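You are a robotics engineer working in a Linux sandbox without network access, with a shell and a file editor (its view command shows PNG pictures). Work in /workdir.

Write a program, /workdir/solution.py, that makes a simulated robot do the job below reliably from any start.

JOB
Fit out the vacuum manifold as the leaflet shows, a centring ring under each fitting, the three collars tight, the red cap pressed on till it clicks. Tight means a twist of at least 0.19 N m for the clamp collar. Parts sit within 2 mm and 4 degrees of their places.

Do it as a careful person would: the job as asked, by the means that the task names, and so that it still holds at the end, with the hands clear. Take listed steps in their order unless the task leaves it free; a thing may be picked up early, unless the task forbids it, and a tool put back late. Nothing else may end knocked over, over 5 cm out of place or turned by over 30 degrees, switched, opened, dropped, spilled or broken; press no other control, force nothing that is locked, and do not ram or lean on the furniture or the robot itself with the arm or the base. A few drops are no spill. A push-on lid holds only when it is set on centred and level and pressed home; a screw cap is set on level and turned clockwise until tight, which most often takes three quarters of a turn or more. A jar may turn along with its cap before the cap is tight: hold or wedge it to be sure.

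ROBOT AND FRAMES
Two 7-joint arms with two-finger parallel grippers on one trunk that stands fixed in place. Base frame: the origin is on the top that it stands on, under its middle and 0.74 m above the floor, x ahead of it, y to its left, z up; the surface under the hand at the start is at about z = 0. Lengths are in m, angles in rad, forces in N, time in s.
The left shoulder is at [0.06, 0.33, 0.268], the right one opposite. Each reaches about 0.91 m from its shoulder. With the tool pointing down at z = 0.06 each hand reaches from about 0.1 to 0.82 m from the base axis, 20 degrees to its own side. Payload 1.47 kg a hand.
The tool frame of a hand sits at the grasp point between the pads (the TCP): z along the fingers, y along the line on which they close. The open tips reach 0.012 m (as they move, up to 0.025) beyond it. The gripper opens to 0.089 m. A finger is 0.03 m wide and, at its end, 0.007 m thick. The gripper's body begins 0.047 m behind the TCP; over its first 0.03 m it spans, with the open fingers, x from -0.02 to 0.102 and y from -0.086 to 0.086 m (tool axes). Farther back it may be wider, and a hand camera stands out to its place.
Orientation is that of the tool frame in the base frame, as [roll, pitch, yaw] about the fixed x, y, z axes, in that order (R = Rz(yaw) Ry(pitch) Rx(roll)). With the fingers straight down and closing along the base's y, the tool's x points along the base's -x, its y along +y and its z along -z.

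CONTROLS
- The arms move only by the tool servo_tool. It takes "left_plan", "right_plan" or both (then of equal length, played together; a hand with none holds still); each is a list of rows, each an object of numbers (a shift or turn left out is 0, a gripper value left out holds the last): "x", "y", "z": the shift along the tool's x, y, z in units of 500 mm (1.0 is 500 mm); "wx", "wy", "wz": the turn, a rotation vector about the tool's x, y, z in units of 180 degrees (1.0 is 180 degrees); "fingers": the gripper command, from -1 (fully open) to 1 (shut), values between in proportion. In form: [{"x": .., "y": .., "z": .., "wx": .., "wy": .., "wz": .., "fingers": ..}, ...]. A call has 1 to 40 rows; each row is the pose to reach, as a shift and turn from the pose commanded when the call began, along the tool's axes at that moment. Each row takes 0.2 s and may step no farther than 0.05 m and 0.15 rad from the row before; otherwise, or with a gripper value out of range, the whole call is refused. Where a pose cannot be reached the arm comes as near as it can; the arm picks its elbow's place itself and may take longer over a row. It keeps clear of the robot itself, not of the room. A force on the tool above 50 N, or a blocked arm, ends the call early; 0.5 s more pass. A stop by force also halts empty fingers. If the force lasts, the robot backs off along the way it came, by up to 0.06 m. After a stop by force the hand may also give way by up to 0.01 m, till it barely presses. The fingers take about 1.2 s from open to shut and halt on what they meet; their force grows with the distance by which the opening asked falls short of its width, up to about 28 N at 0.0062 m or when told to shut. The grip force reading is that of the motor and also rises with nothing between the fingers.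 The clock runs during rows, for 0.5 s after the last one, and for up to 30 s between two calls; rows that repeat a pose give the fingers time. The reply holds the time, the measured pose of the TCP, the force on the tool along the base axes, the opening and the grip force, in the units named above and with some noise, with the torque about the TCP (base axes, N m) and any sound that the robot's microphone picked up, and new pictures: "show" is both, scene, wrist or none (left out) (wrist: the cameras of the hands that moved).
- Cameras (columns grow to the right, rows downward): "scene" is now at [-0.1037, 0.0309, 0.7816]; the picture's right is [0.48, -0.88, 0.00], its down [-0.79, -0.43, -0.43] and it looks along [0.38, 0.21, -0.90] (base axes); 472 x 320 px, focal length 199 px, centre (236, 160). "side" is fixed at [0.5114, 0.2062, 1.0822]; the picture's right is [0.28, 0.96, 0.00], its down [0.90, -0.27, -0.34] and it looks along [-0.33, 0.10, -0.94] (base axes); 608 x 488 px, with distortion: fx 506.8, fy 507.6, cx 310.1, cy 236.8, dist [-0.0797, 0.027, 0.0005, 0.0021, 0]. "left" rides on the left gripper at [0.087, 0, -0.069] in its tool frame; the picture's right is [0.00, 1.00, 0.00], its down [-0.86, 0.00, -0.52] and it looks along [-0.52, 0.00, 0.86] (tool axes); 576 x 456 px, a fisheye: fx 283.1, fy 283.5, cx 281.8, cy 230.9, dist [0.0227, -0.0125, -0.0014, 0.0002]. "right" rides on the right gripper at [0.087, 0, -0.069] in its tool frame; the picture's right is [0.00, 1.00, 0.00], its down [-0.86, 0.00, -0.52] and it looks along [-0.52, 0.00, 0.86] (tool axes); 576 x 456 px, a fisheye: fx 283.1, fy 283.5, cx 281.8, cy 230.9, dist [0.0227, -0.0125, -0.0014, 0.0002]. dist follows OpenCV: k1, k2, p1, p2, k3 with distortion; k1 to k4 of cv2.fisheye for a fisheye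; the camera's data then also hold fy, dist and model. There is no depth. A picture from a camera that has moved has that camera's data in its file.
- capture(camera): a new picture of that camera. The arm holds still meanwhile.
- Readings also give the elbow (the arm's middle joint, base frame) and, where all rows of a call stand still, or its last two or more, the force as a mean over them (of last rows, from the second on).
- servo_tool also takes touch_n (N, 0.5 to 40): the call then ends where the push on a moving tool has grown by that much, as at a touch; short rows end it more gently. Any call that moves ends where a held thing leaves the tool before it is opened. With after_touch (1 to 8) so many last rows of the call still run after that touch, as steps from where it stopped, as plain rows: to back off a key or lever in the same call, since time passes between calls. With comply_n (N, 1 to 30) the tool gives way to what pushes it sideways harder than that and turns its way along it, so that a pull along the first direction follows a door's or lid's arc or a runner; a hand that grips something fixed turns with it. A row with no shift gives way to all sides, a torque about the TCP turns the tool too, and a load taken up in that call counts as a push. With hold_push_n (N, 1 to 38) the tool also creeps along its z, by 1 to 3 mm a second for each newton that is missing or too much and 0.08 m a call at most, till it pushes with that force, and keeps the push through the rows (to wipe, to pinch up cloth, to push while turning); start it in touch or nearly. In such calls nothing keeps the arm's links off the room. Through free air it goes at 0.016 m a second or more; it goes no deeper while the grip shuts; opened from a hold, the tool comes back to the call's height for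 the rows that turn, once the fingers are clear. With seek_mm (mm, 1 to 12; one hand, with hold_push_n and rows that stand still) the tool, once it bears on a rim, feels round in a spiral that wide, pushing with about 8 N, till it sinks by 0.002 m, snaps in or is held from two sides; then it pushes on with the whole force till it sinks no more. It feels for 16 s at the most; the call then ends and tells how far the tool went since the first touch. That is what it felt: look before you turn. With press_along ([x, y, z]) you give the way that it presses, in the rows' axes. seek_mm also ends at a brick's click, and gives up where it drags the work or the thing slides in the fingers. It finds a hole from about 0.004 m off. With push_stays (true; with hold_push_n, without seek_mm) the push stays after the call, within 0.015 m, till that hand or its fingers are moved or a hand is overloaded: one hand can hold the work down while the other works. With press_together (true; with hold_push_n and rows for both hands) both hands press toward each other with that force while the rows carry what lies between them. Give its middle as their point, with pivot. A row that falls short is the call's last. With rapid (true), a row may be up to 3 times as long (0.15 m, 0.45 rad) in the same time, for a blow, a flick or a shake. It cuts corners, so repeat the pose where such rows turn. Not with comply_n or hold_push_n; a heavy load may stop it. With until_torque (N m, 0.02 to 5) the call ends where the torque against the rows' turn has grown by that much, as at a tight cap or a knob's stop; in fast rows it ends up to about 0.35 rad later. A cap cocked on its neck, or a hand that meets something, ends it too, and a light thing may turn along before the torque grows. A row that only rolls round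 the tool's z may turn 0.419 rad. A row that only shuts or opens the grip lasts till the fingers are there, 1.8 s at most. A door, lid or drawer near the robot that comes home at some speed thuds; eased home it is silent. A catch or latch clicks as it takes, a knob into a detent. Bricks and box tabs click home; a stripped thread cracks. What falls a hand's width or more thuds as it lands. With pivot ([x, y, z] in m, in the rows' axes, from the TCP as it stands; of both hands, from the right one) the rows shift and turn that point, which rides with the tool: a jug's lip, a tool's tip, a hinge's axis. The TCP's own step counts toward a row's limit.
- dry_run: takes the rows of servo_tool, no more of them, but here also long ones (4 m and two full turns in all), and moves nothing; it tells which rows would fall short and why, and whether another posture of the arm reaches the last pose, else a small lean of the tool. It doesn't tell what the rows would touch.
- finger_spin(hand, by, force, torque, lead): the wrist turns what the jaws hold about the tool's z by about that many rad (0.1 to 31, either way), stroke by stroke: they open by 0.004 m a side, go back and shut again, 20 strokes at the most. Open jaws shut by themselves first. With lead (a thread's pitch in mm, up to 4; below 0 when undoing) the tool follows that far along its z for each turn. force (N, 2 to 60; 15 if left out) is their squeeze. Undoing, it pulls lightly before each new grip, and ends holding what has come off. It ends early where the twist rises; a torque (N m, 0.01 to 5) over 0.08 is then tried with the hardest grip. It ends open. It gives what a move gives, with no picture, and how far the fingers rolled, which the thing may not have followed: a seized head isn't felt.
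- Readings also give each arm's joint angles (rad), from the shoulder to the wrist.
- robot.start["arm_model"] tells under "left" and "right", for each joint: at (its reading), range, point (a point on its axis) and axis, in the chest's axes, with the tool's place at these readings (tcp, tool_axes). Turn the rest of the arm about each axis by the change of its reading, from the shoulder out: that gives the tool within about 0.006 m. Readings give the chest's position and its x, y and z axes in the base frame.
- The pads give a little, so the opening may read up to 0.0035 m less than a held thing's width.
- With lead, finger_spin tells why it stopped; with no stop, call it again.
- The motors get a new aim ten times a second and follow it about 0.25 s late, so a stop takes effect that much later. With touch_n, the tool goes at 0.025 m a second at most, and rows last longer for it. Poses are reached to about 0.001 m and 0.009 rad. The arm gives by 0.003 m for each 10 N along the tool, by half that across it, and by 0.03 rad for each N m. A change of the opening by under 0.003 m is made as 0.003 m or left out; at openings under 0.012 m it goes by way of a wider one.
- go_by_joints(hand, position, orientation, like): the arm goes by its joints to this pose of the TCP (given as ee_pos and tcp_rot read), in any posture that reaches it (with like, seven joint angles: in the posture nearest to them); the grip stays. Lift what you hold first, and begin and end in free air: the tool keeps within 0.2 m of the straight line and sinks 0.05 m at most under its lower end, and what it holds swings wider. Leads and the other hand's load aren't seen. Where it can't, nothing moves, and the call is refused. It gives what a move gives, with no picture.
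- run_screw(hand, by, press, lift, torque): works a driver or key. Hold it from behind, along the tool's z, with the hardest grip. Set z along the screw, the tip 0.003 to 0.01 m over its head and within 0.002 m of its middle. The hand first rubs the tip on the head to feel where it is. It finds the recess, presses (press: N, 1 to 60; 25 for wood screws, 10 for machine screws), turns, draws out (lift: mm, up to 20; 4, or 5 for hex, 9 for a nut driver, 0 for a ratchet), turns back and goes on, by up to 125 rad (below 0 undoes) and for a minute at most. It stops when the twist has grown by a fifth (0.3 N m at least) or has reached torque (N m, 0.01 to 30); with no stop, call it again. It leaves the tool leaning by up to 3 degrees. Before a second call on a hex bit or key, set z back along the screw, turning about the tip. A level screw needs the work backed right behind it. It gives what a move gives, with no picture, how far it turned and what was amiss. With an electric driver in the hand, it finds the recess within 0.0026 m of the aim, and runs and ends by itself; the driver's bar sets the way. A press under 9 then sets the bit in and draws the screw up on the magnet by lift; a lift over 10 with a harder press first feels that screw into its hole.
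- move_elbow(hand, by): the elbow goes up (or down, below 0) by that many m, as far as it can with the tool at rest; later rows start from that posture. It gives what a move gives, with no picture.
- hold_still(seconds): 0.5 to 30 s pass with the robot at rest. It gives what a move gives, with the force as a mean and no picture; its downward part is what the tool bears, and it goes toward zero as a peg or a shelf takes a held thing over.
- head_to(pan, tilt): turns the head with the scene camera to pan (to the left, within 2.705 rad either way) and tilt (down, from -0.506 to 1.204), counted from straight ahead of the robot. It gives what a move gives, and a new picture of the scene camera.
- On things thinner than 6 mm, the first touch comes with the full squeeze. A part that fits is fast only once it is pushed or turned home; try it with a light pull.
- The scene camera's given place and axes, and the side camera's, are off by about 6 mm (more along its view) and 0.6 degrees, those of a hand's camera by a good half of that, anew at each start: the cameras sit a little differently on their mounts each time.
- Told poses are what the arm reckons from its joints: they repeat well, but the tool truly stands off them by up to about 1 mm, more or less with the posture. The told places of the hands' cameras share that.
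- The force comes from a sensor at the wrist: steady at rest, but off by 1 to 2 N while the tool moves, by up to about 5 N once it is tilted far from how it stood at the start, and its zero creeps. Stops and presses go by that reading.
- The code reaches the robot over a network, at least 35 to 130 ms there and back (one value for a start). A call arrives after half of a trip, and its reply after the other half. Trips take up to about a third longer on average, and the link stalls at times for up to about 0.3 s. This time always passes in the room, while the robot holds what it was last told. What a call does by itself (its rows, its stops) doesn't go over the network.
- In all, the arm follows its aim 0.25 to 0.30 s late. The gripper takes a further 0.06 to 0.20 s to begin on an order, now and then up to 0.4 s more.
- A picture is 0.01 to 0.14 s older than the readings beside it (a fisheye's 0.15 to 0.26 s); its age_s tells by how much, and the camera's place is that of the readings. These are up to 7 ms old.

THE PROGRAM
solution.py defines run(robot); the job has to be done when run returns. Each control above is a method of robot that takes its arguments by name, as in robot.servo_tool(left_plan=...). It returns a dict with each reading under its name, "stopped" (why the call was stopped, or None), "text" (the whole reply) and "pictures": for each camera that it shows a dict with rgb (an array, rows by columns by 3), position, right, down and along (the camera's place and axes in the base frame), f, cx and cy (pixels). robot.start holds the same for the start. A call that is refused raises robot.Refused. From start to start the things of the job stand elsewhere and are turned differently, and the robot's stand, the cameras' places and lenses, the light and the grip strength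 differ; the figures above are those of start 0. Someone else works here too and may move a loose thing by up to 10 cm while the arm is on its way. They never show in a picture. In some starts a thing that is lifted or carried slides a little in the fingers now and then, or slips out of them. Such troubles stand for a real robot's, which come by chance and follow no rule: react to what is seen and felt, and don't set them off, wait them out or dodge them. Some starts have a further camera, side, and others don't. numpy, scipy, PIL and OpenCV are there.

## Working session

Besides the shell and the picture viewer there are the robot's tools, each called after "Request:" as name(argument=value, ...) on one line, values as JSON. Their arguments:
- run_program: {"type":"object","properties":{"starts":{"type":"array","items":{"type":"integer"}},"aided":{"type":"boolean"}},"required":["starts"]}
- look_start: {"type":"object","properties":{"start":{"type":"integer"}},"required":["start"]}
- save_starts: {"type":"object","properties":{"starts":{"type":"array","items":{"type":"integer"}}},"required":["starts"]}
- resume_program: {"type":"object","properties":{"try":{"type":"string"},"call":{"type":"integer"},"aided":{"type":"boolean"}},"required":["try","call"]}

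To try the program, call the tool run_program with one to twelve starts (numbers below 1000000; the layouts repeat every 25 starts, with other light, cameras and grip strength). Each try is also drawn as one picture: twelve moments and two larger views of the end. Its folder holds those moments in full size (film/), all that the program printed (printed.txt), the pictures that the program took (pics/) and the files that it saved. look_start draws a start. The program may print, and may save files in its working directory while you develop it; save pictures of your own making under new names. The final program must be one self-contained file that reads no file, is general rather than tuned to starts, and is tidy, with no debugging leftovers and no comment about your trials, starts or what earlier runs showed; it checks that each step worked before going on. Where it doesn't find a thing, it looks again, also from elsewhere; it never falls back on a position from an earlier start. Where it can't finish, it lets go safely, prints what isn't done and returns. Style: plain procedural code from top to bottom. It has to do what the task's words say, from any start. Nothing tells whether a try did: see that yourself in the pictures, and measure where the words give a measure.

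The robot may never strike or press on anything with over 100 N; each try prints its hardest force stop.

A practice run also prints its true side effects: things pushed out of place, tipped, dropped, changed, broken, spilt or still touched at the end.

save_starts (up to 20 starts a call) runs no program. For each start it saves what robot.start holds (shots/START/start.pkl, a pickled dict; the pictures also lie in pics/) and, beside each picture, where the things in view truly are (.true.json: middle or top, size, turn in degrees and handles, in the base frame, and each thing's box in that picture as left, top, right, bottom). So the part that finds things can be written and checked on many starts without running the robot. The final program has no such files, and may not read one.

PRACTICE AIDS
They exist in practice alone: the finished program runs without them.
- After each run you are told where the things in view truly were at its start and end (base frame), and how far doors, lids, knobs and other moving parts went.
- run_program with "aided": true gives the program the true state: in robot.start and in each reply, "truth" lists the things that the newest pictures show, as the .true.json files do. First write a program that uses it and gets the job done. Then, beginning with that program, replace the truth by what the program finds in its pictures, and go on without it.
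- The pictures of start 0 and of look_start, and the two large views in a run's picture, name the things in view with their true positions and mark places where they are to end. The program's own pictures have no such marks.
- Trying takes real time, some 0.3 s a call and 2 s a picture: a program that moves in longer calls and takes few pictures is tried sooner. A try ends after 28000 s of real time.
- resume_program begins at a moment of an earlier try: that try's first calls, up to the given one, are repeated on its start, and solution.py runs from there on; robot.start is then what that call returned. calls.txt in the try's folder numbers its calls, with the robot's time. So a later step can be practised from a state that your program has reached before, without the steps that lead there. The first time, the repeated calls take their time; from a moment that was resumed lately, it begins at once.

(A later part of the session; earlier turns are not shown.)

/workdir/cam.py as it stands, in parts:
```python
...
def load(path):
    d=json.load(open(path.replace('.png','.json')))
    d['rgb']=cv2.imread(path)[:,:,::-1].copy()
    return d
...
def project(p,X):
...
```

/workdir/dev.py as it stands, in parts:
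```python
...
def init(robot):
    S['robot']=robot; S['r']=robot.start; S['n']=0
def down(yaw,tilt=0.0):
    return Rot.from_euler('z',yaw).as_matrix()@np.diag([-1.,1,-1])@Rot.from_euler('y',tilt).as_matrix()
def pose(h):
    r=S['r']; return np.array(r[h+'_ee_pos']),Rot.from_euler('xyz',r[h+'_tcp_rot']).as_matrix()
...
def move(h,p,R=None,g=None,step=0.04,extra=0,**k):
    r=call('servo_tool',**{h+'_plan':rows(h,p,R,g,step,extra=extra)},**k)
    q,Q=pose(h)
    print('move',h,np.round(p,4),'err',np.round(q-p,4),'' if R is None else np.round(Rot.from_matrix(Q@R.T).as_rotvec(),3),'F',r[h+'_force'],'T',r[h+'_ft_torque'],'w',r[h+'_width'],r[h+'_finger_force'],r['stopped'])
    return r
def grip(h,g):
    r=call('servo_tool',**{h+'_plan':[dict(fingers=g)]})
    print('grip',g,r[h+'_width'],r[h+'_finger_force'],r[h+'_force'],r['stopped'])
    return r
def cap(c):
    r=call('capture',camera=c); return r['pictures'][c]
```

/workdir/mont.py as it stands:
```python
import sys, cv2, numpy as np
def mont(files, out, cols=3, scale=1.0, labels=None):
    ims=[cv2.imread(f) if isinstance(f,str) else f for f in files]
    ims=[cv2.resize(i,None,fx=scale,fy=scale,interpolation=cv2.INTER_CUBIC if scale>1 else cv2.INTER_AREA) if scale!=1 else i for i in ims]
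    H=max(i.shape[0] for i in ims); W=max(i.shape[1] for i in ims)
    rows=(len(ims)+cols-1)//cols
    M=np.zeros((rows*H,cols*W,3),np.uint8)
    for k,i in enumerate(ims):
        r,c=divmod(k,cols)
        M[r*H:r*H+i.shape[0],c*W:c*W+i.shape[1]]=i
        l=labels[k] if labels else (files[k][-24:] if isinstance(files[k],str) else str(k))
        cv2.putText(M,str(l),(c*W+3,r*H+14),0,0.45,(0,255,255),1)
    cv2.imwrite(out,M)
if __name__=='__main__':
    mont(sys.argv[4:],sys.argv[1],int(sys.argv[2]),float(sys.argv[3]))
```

```bash
cd /workdir; sed -i "s/r\[h+'_finger_force'\],r\['stopped'\])\n    return r/&/; s/'w',r\[h+'_width'\],r\[h+'_finger_force'\],r\['stopped'\])/'w',r[h+'_width'],r[h+'_finger_force'],np.round(r[h+'_joint angles'],2).tolist(),r['stopped'])/" dev.py
cat >> dev.py <<'E'
def extra_text(r):
    return ' | '.join(l for l in r['text'].split('\n') if not l.startswith(('left_','right_','chest','head','t:')))
def aim(target,dist,yaw,tx=0.,ty=0.):
    """tool pose whose camera looks at target from dist"""
    R=down(yaw)@Rot.from_euler('yx',[ty,tx]).as_matrix()
    return np.array(target)-R@(np.array([0.087,0,-0.069])+dist*np.array([-0.45,0,0.89])),R
E
cat > solution.py <<'E'
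import sys,os
sys.path.insert(0,'/workdir')
from dev import *
def run(robot):
    init(robot)
    M=np.array([0.2487,0.1746,0.072])
    h='right'
    move(h,[0.25,0.0,0.3],down(0.8))
    for yaw,tx,ty in [(0.8,0,0),(0.8,0.4,0),(0.8,-0.3,0),(0.8,0,-0.4),(0.8,0,0.3),(1.6,0,0.3),(2.36,0,0),(2.36,0,-0.4),(1.2,0,0),(0,0,0.2)]:
        p,R=aim(M,0.21,yaw,tx,ty); move(h,p,R,extra=1); cap(h)
    move(h,[0.3,-0.02,0.2],down(0.8),g=1)
    move(h,[0.3,-0.02,0.04],down(0.8),g=1); cap(h)
    r=move(h,[0.3,-0.02,0.01],down(0.8),touch_n=3,step=0.002); print(pose(h)[0],extra_text(r))
    move(h,[0.3,-0.02,0.2],down(0.8))
    move(h,M+[0,0.017,0.06],down(0.0));cap(h)
    r=move(h,M+[0,0.017,0.015],down(0.0),touch_n=3,step=0.002); print(pose(h)[0],extra_text(r));cap(h)
    move(h,M+[0,0,0.15],down(0.8))
    move(h,[0.3,-0.25,0.3],down(0.8),g=-1)
    for g in (-0.5,0,0.3,0.6,0.8):
        grip(h,g); cap(h)
    h='left'
    move(h,[0.36,0.2,0.25],down(-0.8))
    for yaw,tx,ty in [(-0.8,0,0),(-1.5,0,0),(-2.36,0,0),(-2.36,0.3,0),(-2.36,-0.3,0),(-2.36,0,0.3),(-3.1,0,0.3),(-3.9,0,0)]:
        p,R=aim(M,0.21,yaw,tx,ty); move(h,p,R,extra=1); cap(h)
E
```

```text
(no output)
```

Request:
run_program(starts=[8], aided=true)

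```text
start 8: the program crashed; ended at 26 s after 25 calls; force stops 0; side effects: none; picture: runs/004_start8/film.png
truly, at the start (base frame, m): centring ring middle [0.49, 0.436, 0.021], turned -140.0 degrees; gauge head middle [0.529, 0.56, 0.035], turned -156.0 degrees; centring ring middle [0.436, 0.391, 0.021], turned -140.0 degrees; vent valve middle [0.232, 0.348, 0.028], turned -115.0 degrees; centring ring middle [0.382, 0.346, 0.021], turned -140.0 degrees; hose nozzle middle [0.478, 0.198, 0.027], turned -158.0 degrees; clamp collar middle [0.289, -0.146, 0.011], turned 128.0 degrees; clamp collar middle [0.215, -0.097, 0.011], turned 42.0 degrees; clamp collar middle [0.371, 0.15, 0.011], turned 24.0 degrees; dust cap middle [0.262, 0.04, 0.012], turned 64.0 degrees; leaflet middle [0.614, -0.029, 0.133], turned -134.0 degrees; ring stand middle [0.436, 0.391, 0.011], turned -140.0 degrees
truly, at the end (base frame, m): centring ring middle [0.49, 0.436, 0.021], turned -140.0 degrees; gauge head middle [0.529, 0.56, 0.035], turned -156.0 degrees; centring ring middle [0.436, 0.391, 0.021], turned -140.0 degrees; vent valve middle [0.232, 0.348, 0.028], turned -115.0 degrees; centring ring middle [0.382, 0.346, 0.021], turned -140.0 degrees; hose nozzle middle [0.478, 0.198, 0.027], turned -158.0 degrees; clamp collar middle [0.289, -0.146, 0.011], turned 128.0 degrees; clamp collar middle [0.215, -0.097, 0.011], turned 42.0 degrees; clamp collar middle [0.371, 0.15, 0.011], turned 24.0 degrees; dust cap middle [0.262, 0.04, 0.012], turned 64.0 degrees; leaflet middle [0.614, -0.029, 0.133], turned -134.0 degrees; ring stand middle [0.436, 0.391, 0.011], turned -140.0 degrees
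.39, -0.35, 0.48, -2.36] None
move right [0.268  0.1945 0.1869] err [ 0.0017 -0.0003 -0.0002] [-0.001 -0.001 -0.002] F [-0.6, -0.2, -0.2] T [0.02, -0.08, 0.02] w 0.0888 0.0 [0.89, 0.64, 0.39, 1.29, -0.1, 1.53, -2.69] None
move right [0.2479 0.2023 0.1869] err [ 0.0001 -0.0005  0.0004] [ 0.    -0.    -0.001] F [-0.3, -0.2, -0.2] T [0.03, -0.04, 0.02] w 0.0888 0.0 [0.62, 0.93, 1.17, 1.23, -0.81, 1.78, -3.06] None
move right [0.254  0.1693 0.1899] err [-0.0046  0.0228 -0.0023] [-0.194 -0.081 -0.526] F [-0.4, 0.1, -0.3] T [-0.02, -0.05, 0.01] w 0.0888 0.0 [0.48, 1.48, 1.95, 1.39, -1.5, 2.16, -3.06] None
move right [0.2862 0.1374 0.1777] err [-0.0371  0.0544  0.0098] [-0.546 -0.285 -0.505] F [-0.5, -0.2, 0.1] T [0.03, -0.07, 0.02] w 0.0888 0.0 [0.5, 1.52, 2.0, 1.38, -1.56, 2.21, -3.06] None
move right [0.246  0.1676 0.1899] err [ 0.     -0.0004  0.0001] [ 0.005  0.004 -0.   ] F [-0.7, -0.2, 0.2] T [0.03, -0.08, 0.0] w 0.0888 0.1 [0.28, 1.68, 2.1, 1.75, -1.59, 2.1, -2.34] None
move right [0.2648 0.1746 0.189 ] err [ 0.0003  0.0001 -0.0007] [-0.002 -0.001  0.002] F [-0.7, -0.2, 0.2] T [0.04, -0.1, 0.0] w 0.0888 0.2 [0.29, 1.71, 2.13, 1.59, -1.5, 2.08, -1.24] None
move right [ 0.3  -0.02  0.2 ] err [-0.0001 -0.0003  0.0007] [ 0.004 -0.003  0.007] F [-0.4, -0.2, 0.1] T [0.03, -0.06, 0.01] w 0.0 22.4 [-0.32, 1.74, 2.16, 2.23, -1.33, 2.13, -2.02] None
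move right [ 0.3  -0.02  0.04] err [-0.0011  0.001   0.1163] [-0.006  0.001  0.007] F [-0.4, 0.1, 0.1] T [-0.01, -0.05, 0.01] w 0.0 22.4 [-0.36, 1.82, 2.07, 2.29, -1.43, 2.11, -2.04] stopped in row 3 (right hand): the arm was blocked (upper arm on something outside); the commanded pose is now the measured one
Traceback (most recent call last):
  File "solution.py", line 13, in run
    r=move(h,[0.3,-0.02,0.01],down(0.8),touch_n=3,step=0.002); print(pose(h)[0],extra_text(r))
  File "/workdir/dev.py", line 27, in move
    r=call('servo_tool',**{h+'_plan':rows(h,p,R,g,step,extra=extra)},**k)
  File "/workdir/dev.py", line 11, in call
    r=getattr(S['robot'],name)(**k)
Refused: the rows must be a list of 1 to 40 entries
```

```bash
cd /workdir; grep '^move' runs/004_start8/printed.txt | cut -c1-40,130-260 | head -4; cat > k0.py <<'E'
import pickle,numpy as np
from scipy.spatial.transform import Rotation as Rot
np.set_printoptions(precision=4,suppress=True,linewidth=200)
for h in ('left','right'):
  A=[]
  for i in range(25):
    if i==17: continue
    m=pickle.load(open(f'shots/{i}/start.pkl','rb'))['arm_model'][h]
    T=np.eye(4);P=[];W=[]
    for j in range(7):
        p=np.array(m['point'][j]);w=np.array(m['axis'][j]);w/=np.linalg.norm(w)
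        P.append(T[:3,:3]@p+T[:3,3]);W.append(T[:3,:3]@w)
        R=Rot.from_rotvec(-w*m['at'][j]).as_matrix();E=np.eye(4);E[:3,:3]=R;E[:3,3]=p-R@p;T=T@E
    A.append(np.r_[np.c_[P,W],[np.r_[T[:3,:3]@m['tcp']+T[:3,3],T[:3,:3]@m['tool_axes'][0]]],[np.r_[T[:3,:3]@m['tool_axes'][1],T[:3,:3]@m['tool_axes'][2]]]])
  A=np.array(A);print(h);print(A.mean(0));print(A.std(0).max())
E
python3 k0.py
```

```text
move right [0.25 0.   0.3 ] err [ 0.000188 0.0 [0.86, -0.34, 0.16, 2.17, 0.05, 1.31, -2.94] None
move right [0.2435 0.1692 0.1899] err [-.0888 0.2 [0.95, 0.25, 0.3, 1.85, -0.08, 1.05, -2.67] None
move right [0.2105 0.2012 0.1806] err [ 0.0888 0.0 [1.05, 0.33, 0.29, 1.74, -0.24, 1.17, -2.52] None
move right [0.2685 0.1449 0.1846] err [-] w 0.0888 0.0 [0.75, 0.16, 0.32, 2.03, 0.31, 0.91, -3.06] None
left
[[ 0.06    0.33    0.      0.      0.     -1.    ]
 [ 0.06    0.33    0.     -0.      1.      0.    ]
 [ 0.06    0.33    0.293  -0.      0.     -1.    ]
 [ 0.1125  0.33    0.293  -0.      1.      0.    ]
 [ 0.035   0.33    0.6355 -0.      0.     -1.    ]
 [ 0.035   0.33    0.6355 -0.      1.      0.    ]
 [-0.041   0.33    0.7325 -0.      0.     -1.    ]
 [-0.041   0.33    0.8823 -1.     -0.      0.    ]
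 [ 0.     -1.     -0.      0.     -0.      1.    ]]
0.00012130048245590259
right
[[ 0.06   -0.33    0.      0.      0.      1.    ]
 [ 0.06   -0.33    0.     -0.      1.      0.    ]
 [ 0.06   -0.33    0.293   0.      0.      1.    ]
 [ 0.1125 -0.33    0.293  -0.      1.     -0.    ]
 [ 0.035  -0.33    0.6355  0.     -0.      1.    ]
 [ 0.035  -0.33    0.6355 -0.      1.      0.    ]
 [-0.041  -0.33    0.7325  0.     -0.      1.    ]
 [-0.041  -0.33    0.8823 -1.     -0.      0.    ]
 [ 0.     -1.     -0.      0.     -0.      1.    ]]
0.0001247164307426828
```

View /workdir/runs/004_start8/film.png

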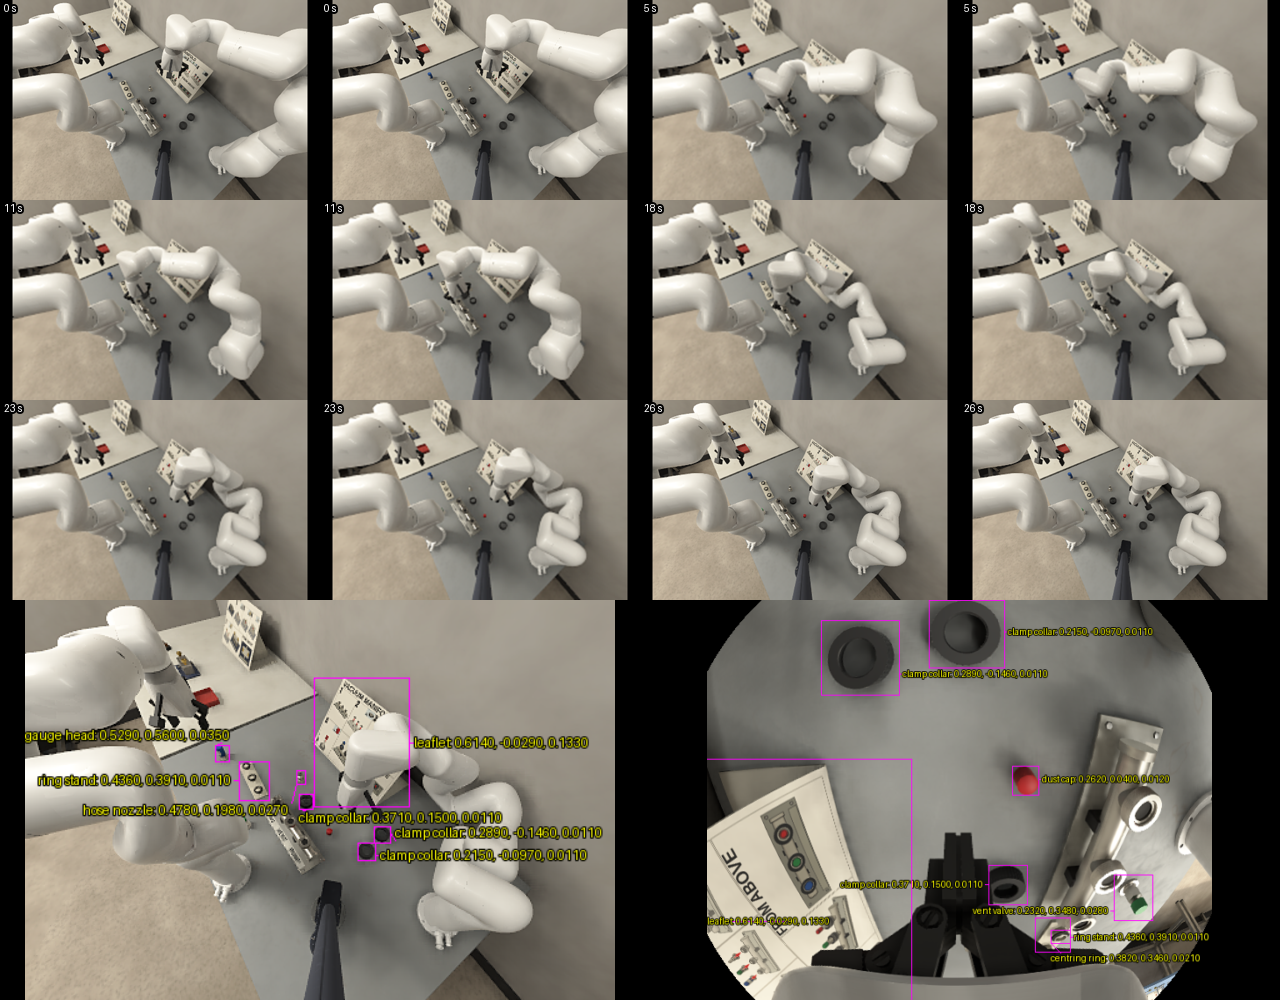

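```bash
cd /workdir; cat > kin.py <<'E'
import numpy as np
SIGN={'left':np.array([-1.,1,-1,1,-1,1,-1]),'right':np.ones(7)}
SHOULDER={'left':np.array([0.06,0.33,0.268]),'right':np.array([0.06,-0.33,0.268])}
LINKS=np.array([[0,0,0],[0,0,0],[0,0,0.293],[0.0525,0,0],[-0.0775,0,0.3425],[0,0,0],[-0.076,0,0.097]])
FLANGE=0.1498
LOW=np.array([-3.054,-2.024,-3.054,-0.052,-3.054,-1.658,-3.054]);HIGH=np.array([3.054,2.059,3.054,3.159,3.054,3.106,3.054])
def rz(a):
    a=np.asarray(a,float);c,s,o=np.cos(a),np.sin(a),np.zeros_like(a)
    return np.stack([c,-s,o,s,c,o,o,o,o+1],-1).reshape(a.shape+(3,3))
def ry(a):
    a=np.asarray(a,float);c,s,o=np.cos(a),np.sin(a),np.zeros_like(a)
    return np.stack([c,o,s,o,o+1,o,-s,o,c],-1).reshape(a.shape+(3,3))
FLIP=np.diag([-1.,-1,1])
def frames(hand,q):
    q=np.asarray(q,float)*SIGN[hand]
    p=np.broadcast_to(SHOULDER[hand],q.shape[:-1]+(3,));R=np.broadcast_to(np.eye(3),q.shape[:-1]+(3,3))
    out=[]
    for j in range(7):
        p=p+R@LINKS[j]; R=R@(ry if j%2 else rz)(q[...,j]); out.append((p,R))
    out.append((p+R[...,2]*FLANGE,R@FLIP))
    return out
def unit(v): return v/(np.linalg.norm(v,axis=-1,keepdims=True)+1e-12)
def dot(a,b): return (a*b).sum(-1)
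def wrap(a): return (a+np.pi)%(2*np.pi)-np.pi
def ik(hand,p,R,q7,cone=1,shoulder=None):
    """postures for wrist rolls q7 (own sign)"""
    a7=np.asarray(q7,float)*SIGN[hand][6]
    R6=R@FLIP@rz(-a7)
    W=p-R[...,2]*FLANGE-R6@LINKS[6]-SHOULDER[hand]
    d=np.linalg.norm(W,axis=-1); u=W/d[...,None]
    up,fore=LINKS[2]+LINKS[3],LINKS[4]
    lu,lf=np.linalg.norm(up),np.linalg.norm(fore)
    with np.errstate(invalid='ignore'):
        a4=np.arccos((d*d-lu*lu-lf*lf)/(2*lu*lf))+np.arctan2(up[0],up[2])-np.arctan2(fore[0],fore[2])
        w4=up@ry(a4)+fore
        y6=R6[...,1]; e1=u-dot(u,y6)[...,None]*y6; n=np.linalg.norm(e1,axis=-1); e1=e1/n[...,None]
        c=w4[...,2]/d/n
        z4=c[...,None]*e1+(cone*np.sqrt(1-c*c))[...,None]*np.cross(y6,e1)
    x4=(W-w4[...,2:]*z4)/w4[...,:1]
    R4=np.stack([x4,np.cross(z4,x4),z4],-1)
    R3=R4@ry(-a4); Q=np.swapaxes(R4,-1,-2)@R6
    a5=np.arctan2(-Q[...,0,1],Q[...,1,1]); a6=np.arctan2(-Q[...,2,0],Q[...,2,2])
    s=shoulder
    a1=np.arctan2(s*R3[...,1,2],s*R3[...,0,2]); a2=s*np.arccos(np.clip(R3[...,2,2],-1,1)); a3=np.arctan2(s*R3[...,2,1],-s*R3[...,2,0])
    return np.stack(np.broadcast_arrays(a1,a2,a3,a4,a5,a6,a7),-1)*SIGN[hand]
E
cat > k1.py <<'E'
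from kin import *
import pickle
from scipy.spatial.transform import Rotation as Rot
np.set_printoptions(precision=4,suppress=True,linewidth=200)
for i in (0,1,8):
  s=pickle.load(open(f'shots/{i}/start.pkl','rb'))
  for h in SIGN:
    q=np.array(s[h+'_joint angles']);p,R=frames(h,q)[-1]
    print(q,p-s[h+'_ee_pos'],Rot.from_matrix(R.T@Rot.from_euler('xyz',s[h+'_tcp_rot']).as_matrix()).as_rotvec())
    for c in (1,-1):
        print('   ',c,ik(h,p,R,q[6],c,np.sign(q[1])))
E
python3 k1.py
python3 -c "
from mont import mont
import cv2
mont([cv2.imread('shots/20/pics/000_side.png')[20:330,200:520],cv2.imread('shots/9/pics/000_side.png')[0:310,230:550],cv2.imread('shots/16/pics/000_side.png')[20:330,280:600],cv2.imread('shots/16/pics/000_side.png')[0:310,0:320],cv2.imread('shots/5/pics/000_side.png')[0:310,0:320],cv2.imread('shots/15/pics/000_side.png')[0:310,0:320]],'v/a.png',3,1.8)"
```

```text
[-1.531 -0.251 -0.016  1.874 -0.003  1.517  1.595] [ 0.0004 -0.0002  0.0007] [ 0.0009  0.001  -0.0007]
    1 [-1.531 -0.251 -0.016  1.874 -0.003  1.517  1.595]
    -1 [ 1.5925 -1.7272  0.0014  1.874  -3.1386 -2.9964  1.595 ]
[ 0.738  0.339  0.089  1.484 -0.031  1.321 -2.311] [ 0.0007 -0.001  -0.0005] [-0.0005 -0.0004 -0.0003]
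    1 [ 0.738  0.339  0.089  1.484 -0.031  1.321 -2.311]
    -1 [ 0.7971  1.8759  3.1287  1.484  -3.1106  2.7505 -2.311 ]
[ 0.733  0.051  0.11   1.721 -0.005  1.37  -2.297] [ 0.0001 -0.0006 -0.0001] [-0.0008 -0.0006 -0.0009]
    1 [ 0.733  0.051  0.11   1.721 -0.005  1.37  -2.297]
    -1 [ 0.8389  1.8544 -3.1416  1.721  -3.1366  3.0083 -2.297 ]
[-0.929 -0.422  0.272  2.155  0.113  1.395  2.443] [-0.0005 -0.0003 -0.0001] [ 0.0006 -0.0007 -0.0016]
    1 [-0.929 -0.422  0.272  2.155  0.113  1.395  2.443]
    -1 [ 2.5421 -1.9055 -0.0286  2.155   3.0286 -2.8916  2.443 ]
[-0.672 -0.342  0.173  2.155  0.059  1.325  2.618] [ 0.     -0.0002  0.0002] [ 0.0005 -0.0009  0.0003]
    1 [-0.672 -0.342  0.173  2.155  0.059  1.325  2.618]
    -1 [ 2.6716 -1.9718 -0.0123  2.155   3.0826 -2.9574  2.618 ]
[ 0.744  0.054  0.101  1.752 -0.005  1.337 -2.297] [ 0.0003 -0.0003  0.0002] [ 0.0001 -0.0002 -0.0002]
    1 [ 0.744  0.054  0.101  1.752 -0.005  1.337 -2.297]
    -1 [ 0.841   1.8926  3.1415  1.752  -3.1366  3.0021 -2.297 ]
```

View /workdir/v/a.png

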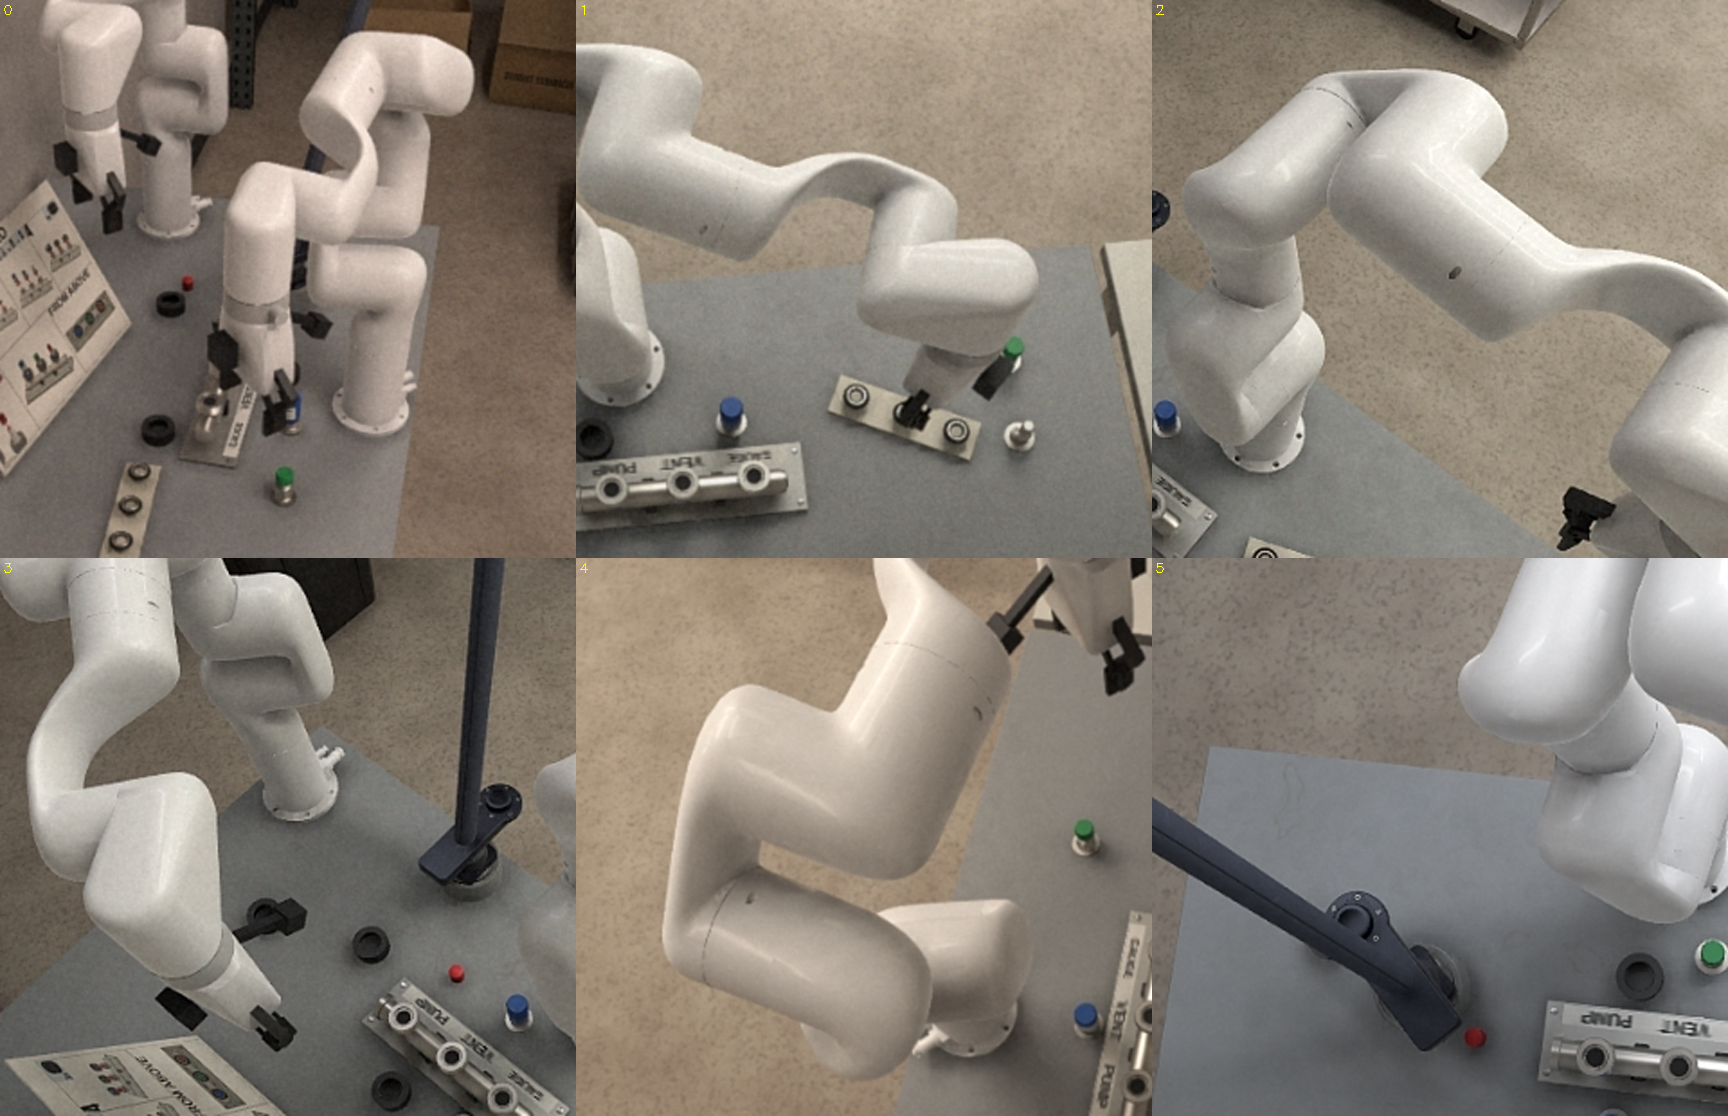

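```bash
cd /workdir; cat > k2.py <<'E'
from kin import *
from cam import *
from mont import mont
import pickle
D=[]
for i in range(25):
    if i==17: continue
    s=pickle.load(open(f'shots/{i}/start.pkl','rb'))
    for c in('side','scene'):
        p=s['pictures'][c]; im=cv2.GaussianBlur(p['rgb'],(0,0),0.8).astype(float)
        uv=project(p,np.array([[x,y,0] for x in np.arange(.1,.45,.02) for y in np.arange(-.3,.4,.02)])).astype(int)
        ok=(uv>=0).all(1)&(uv[:,0]<im.shape[1])&(uv[:,1]<im.shape[0]); t=np.percentile(im[uv[ok,1],uv[ok,0]],35,axis=0)
        r=im/t; sc=np.clip((r[...,2]-1.08)*6,0,1)*(r[...,0]/r[...,2]<1.22)
        D.append((p,sc,s))
g=np.arange(-.2,.2,.005);X=np.stack(np.meshgrid(g,g,g,indexing='ij'),-1).reshape(-1,3)
ims=[];L=[]
for j in range(8):
    tot=np.zeros(len(X));cnt=np.zeros(len(X))
    for p,sc,s in D:
        for h in SIGN:
            o,R=frames(h,s[h+'_joint angles'])[j]
            Y=(X+([0,0,.08] if j in(1,3) else [0,0,-.06] if j in (0,2,4,7) else 0))@R.T+o
            uv=project(p,Y).round().astype(int)
            ok=(uv>=0).all(1)&(uv[:,0]<sc.shape[1])&(uv[:,1]<sc.shape[0])
            tot[ok]+=sc[uv[ok,1],uv[ok,0]];cnt[ok]+=1
    V=(tot/(cnt+1)).reshape(80,80,80)
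    for ax,n in((0,'y-z'),(1,'x-z'),(2,'x-y')):
        im=cv2.applyColorMap((np.clip((V.max(ax).T[::-1]-.5)*2.3,0,1)*255).astype(np.uint8),cv2.COLORMAP_JET);im=cv2.resize(im,None,fx=3,fy=3)
        z0=0 if ax==2 else 48 if j in(1,3) else -36 if j in (0,2,4,7) else 0
        for k in range(-8,9):
            for m in range(-8,9): cv2.circle(im,(120+30*k,120+30*m+z0),2 if k==m==0 else 0,(255,255,255),-1)
        ims.append(im);L.append(f'{j} {n}')
mont(ims,'v/a.png',6,1.2,L)
E
python3 k2.py
```

```text
/workdir/k2.py:13: RuntimeWarning: divide by zero encountered in divide
  r=im/t; sc=np.clip((r[...,2]-1.08)*6,0,1)*(r[...,0]/r[...,2]<1.22)
```

View /workdir/v/a.png

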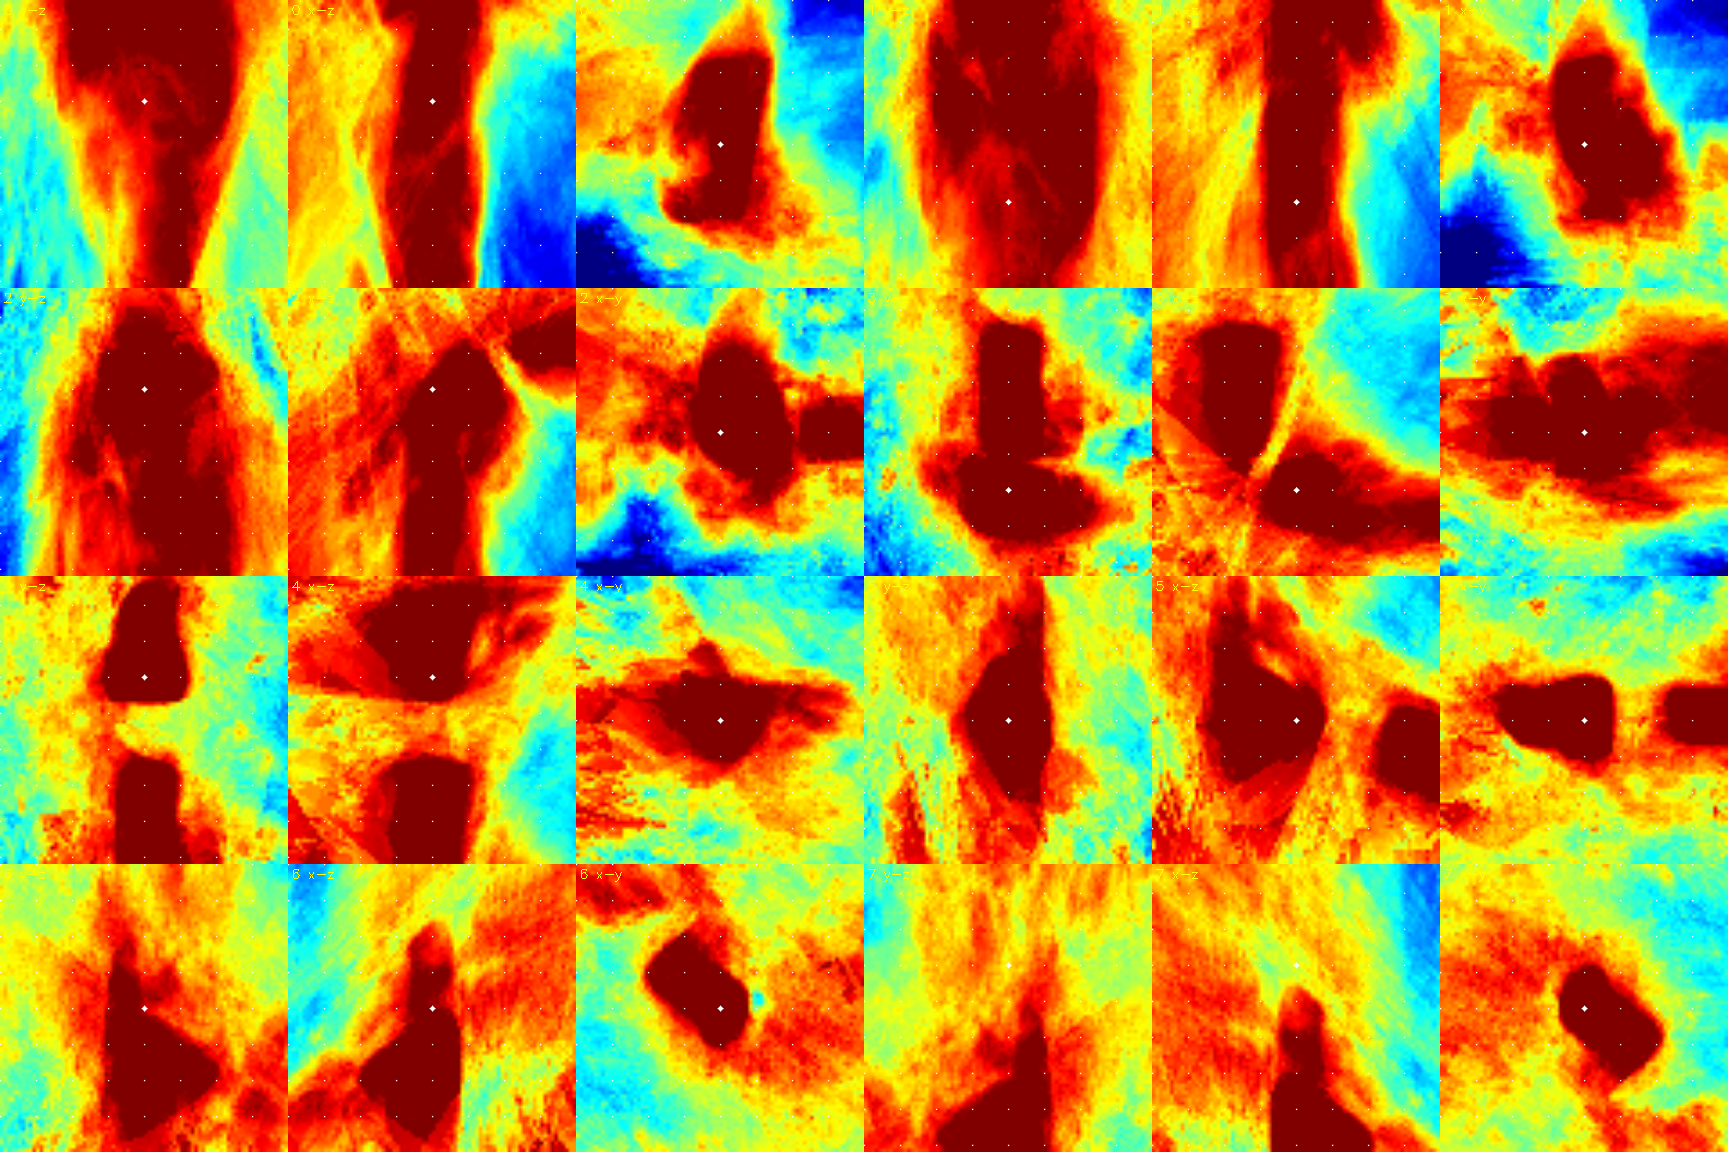

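```bash
cd /workdir; cat >> kin.py <<'E'
# capsules (frame, from, to, radius) in the frames of joints 1..7 and of the tool
BODY=[(0,(0,0,-0.1),(0,0,0),0.047),(0,(0,-0.03,0),(0,0.09,0),0.052),
 (1,(0,0.09,0),(0,0.09,0.11),0.05),(1,(0,0.09,0.11),(0,-0.02,0.11),0.05),(1,(0,0,0.11),(0,0,0.2),0.046),
 (2,(0,0,-0.09),(0,-0.02,-0.06),0.046),(2,(0,-0.02,-0.06),(0.0525,-0.075,0),0.046),
 (3,(0,-0.075,0),(0,0.03,0),0.048),(3,(0,0.0,0),(-0.0775,0,0.03),0.048),(3,(-0.0775,0,0.03),(-0.0775,0,0.19),0.046),
 (4,(0,0,-0.15),(0,0.065,-0.09),0.04),(4,(0,0.065,-0.09),(0,0.065,0),0.04),
 (5,(0,0.065,0),(0,0,0),0.042),(5,(0,0,0),(-0.076,0,-0.01),0.045),(5,(-0.076,0,-0.01),(-0.076,0,0.07),0.042),
 (7,(0,0,-0.15),(0,0,-0.11),0.04),(7,(0,-0.03,-0.085),(0,0.03,-0.085),0.035),(7,(0.03,0,-0.09),(0.087,0,-0.075),0.01),(7,(0.087,0,-0.072),(0.087,0,-0.071),0.022)]
E
cat > k3.py <<'E'
from kin import *
from cam import *
from mont import mont
import pickle,sys
def draw(i,c,box,k=1.8):
    s=pickle.load(open(f'shots/{i}/start.pkl','rb'));p=s['pictures'][c]
    im=cv2.resize(p['rgb'][:,:,::-1],None,fx=k,fy=k,interpolation=cv2.INTER_CUBIC)
    col=[(0,0,255),(0,200,0),(255,0,0),(0,200,255),(255,0,255),(255,255,0),(0,0,0),(0,100,255)]
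    for h in SIGN:
        F=frames(h,s[h+'_joint angles'])
        for j in range(8):
            m=np.zeros(im.shape[:2],np.uint8)
            for jj,a,b,r in BODY:
                if jj!=j: continue
                for t in np.linspace(0,1,12):
                    X=F[j][0]+F[j][1]@(np.array(a)*(1-t)+np.array(b)*t)
                    v=unit(X-p['position']);e=unit(np.cross(v,[1,0,0]));f=np.cross(v,e);an=np.linspace(0,6.28,30)[:,None]
                    if v@p['along']<.45: continue
                    cv2.fillPoly(m,[((project(p,X+r*(np.cos(an)*e+np.sin(an)*f))+.5)*k).astype(np.int32)],1)
            cv2.drawContours(im,cv2.findContours(m,cv2.RETR_LIST,cv2.CHAIN_APPROX_NONE)[0],-1,col[j],1)
    x,y=int(box[0]*k),int(box[1]*k);return im[y:y+560,x:x+576]
if __name__=='__main__':
  mont([draw(20,'side',(200,20)),draw(9,'side',(160,0),1.4),draw(16,'side',(280,20)),draw(16,'side',(0,0)),draw(5,'side',(0,0)),draw(7,'side',(0,0),1.4)],'v/a.png',3)
E
python3 k3.py
```

```text
(no output)
```

View /workdir/v/a.png

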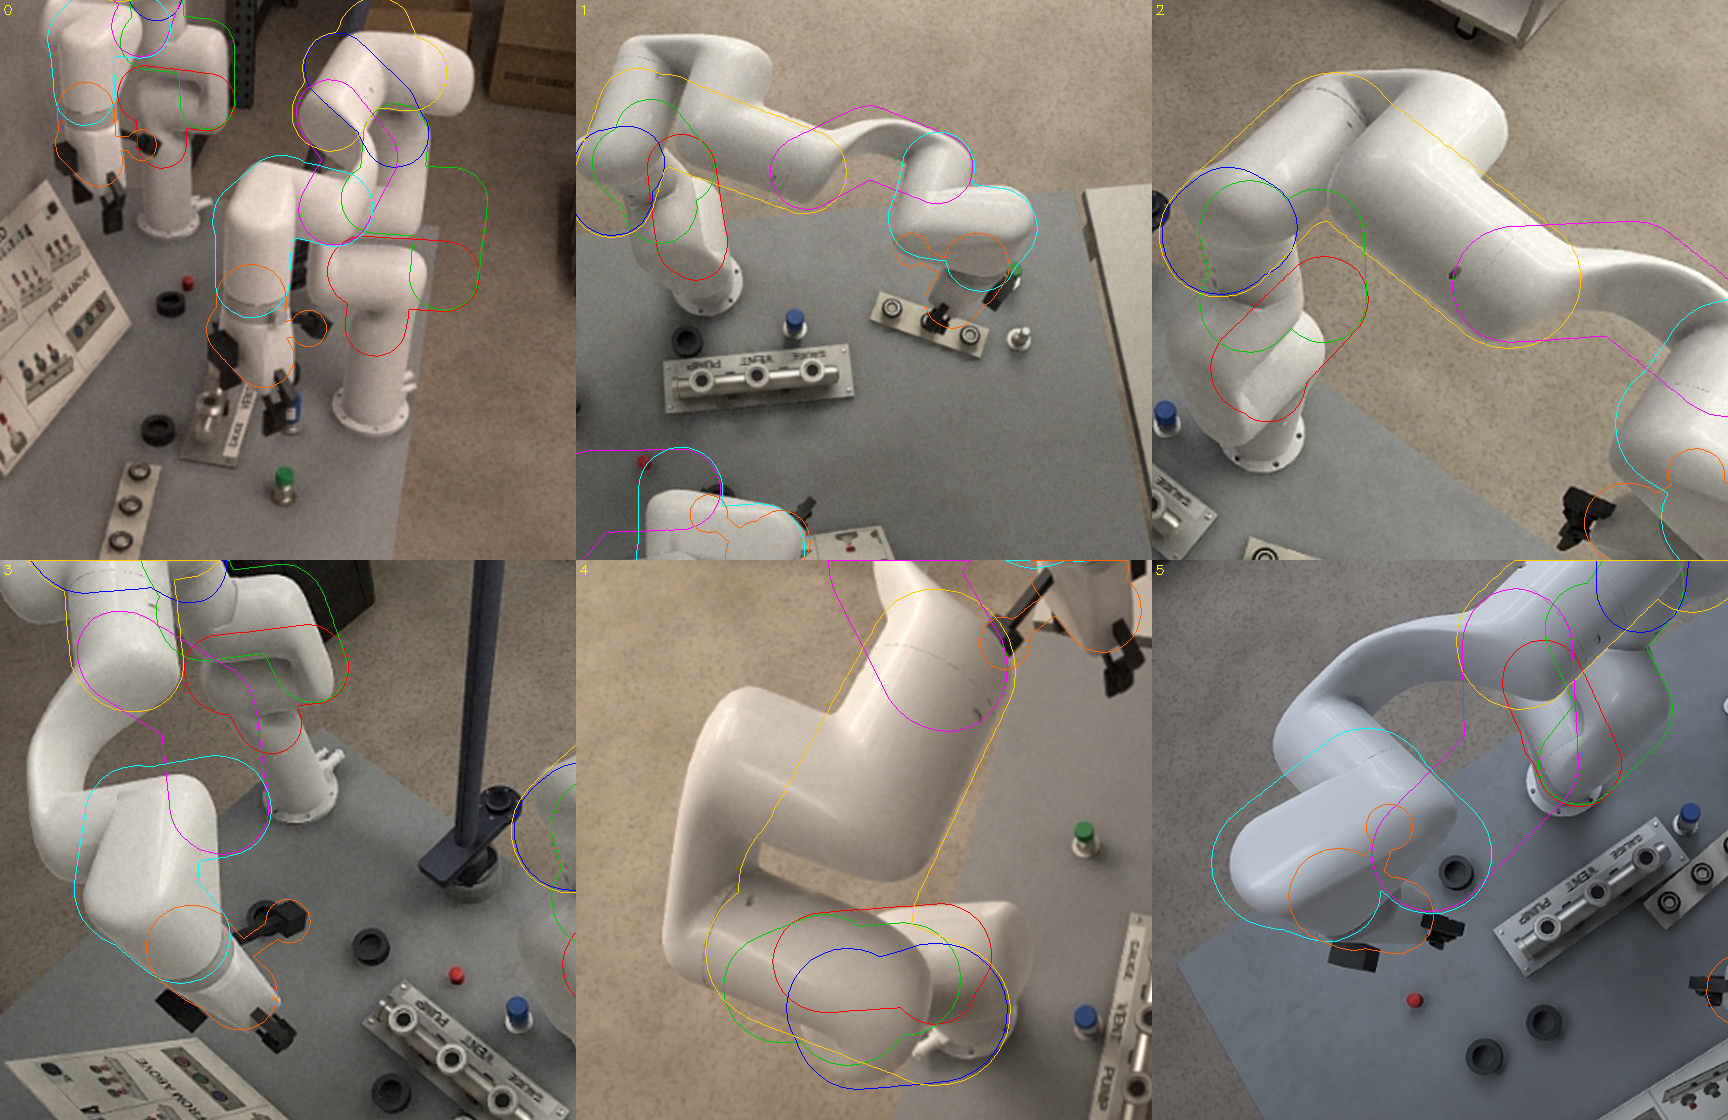

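```bash
cd /workdir; python3 - <<'E'
s=open('kin.py').read()
s=s[:s.index('# capsules')]+'''# capsules (frame, from, to, radius) in the frames of joints 1..7 and of the tool
BODY=[(0,(0,0,-0.1),(0,0,0),0.047),(0,(0,-0.02,0),(0,0.07,0),0.052),
 (1,(0,0.08,0),(0,0.08,0.11),0.048),(1,(0,0.08,0.11),(0,-0.02,0.11),0.05),(1,(0,0,0.11),(0,0,0.2),0.046),
 (2,(0,0,-0.09),(0,0,-0.05),0.046),(2,(0,0,-0.05),(0.0525,0,0),0.048),(2,(0.0525,0.01,0),(0.0525,-0.06,0),0.048),
 (3,(0,-0.06,0),(0,-0.11,0),0.048),(3,(0,-0.11,0),(-0.0775,-0.11,0.06),0.046),(3,(-0.0775,-0.11,0.06),(-0.0775,0,0.06),0.048),(3,(-0.0775,0,0.05),(-0.0775,0,0.19),0.046),
 (4,(0,0,-0.15),(0,-0.075,-0.08),0.038),(4,(0,-0.075,-0.08),(0,-0.075,0),0.04),
 (5,(0,-0.075,0),(0,0,0),0.042),(5,(0,0,0),(-0.076,0,-0.01),0.043),(5,(-0.076,0,-0.01),(-0.076,0,0.07),0.042),
 (7,(0,0,-0.15),(0,0,-0.11),0.04),(7,(0,-0.025,-0.085),(0,0.025,-0.085),0.035),(7,(0.03,0,-0.09),(0.087,0,-0.075),0.01),(7,(0.087,0,-0.072),(0.087,0,-0.071),0.022),
 (7,(-0.06,0,-0.13),(-0.06,0,-0.1),0.025)]
FIX=[((0,0,0.0),(0,0,0.05),0.05),((0.04,0,0.13),(-0.08,0,0.13),0.03),((-0.01,0,0.13),(-0.09,0,0.75),0.02)]
'''
open('kin.py','w').write(s)
s=open('k3.py').read()
s=s.replace("(np.array(a)*(1-t)+np.array(b)*t)","((np.array(a)*(1-t)+np.array(b)*t)*[1,-1 if h=='left' else 1,1])").replace("for j in range(8):","F.append((np.zeros(3),np.eye(3)));col.append((255,255,255))\n        for j in range(9):").replace("in BODY:","in BODY+[(8,)+f for f in FIX]:")
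s=s.replace("draw(7,'side',(0,0),1.4)]","draw(7,'side',(0,0),1.2),draw(2,'side',(0,0),2),draw(15,'side',(0,0),2),draw(19,'side',(300,190),2)]")
open('k3.py','w').write(s)
E
python3 k3.py
```

```text
(no output)
```

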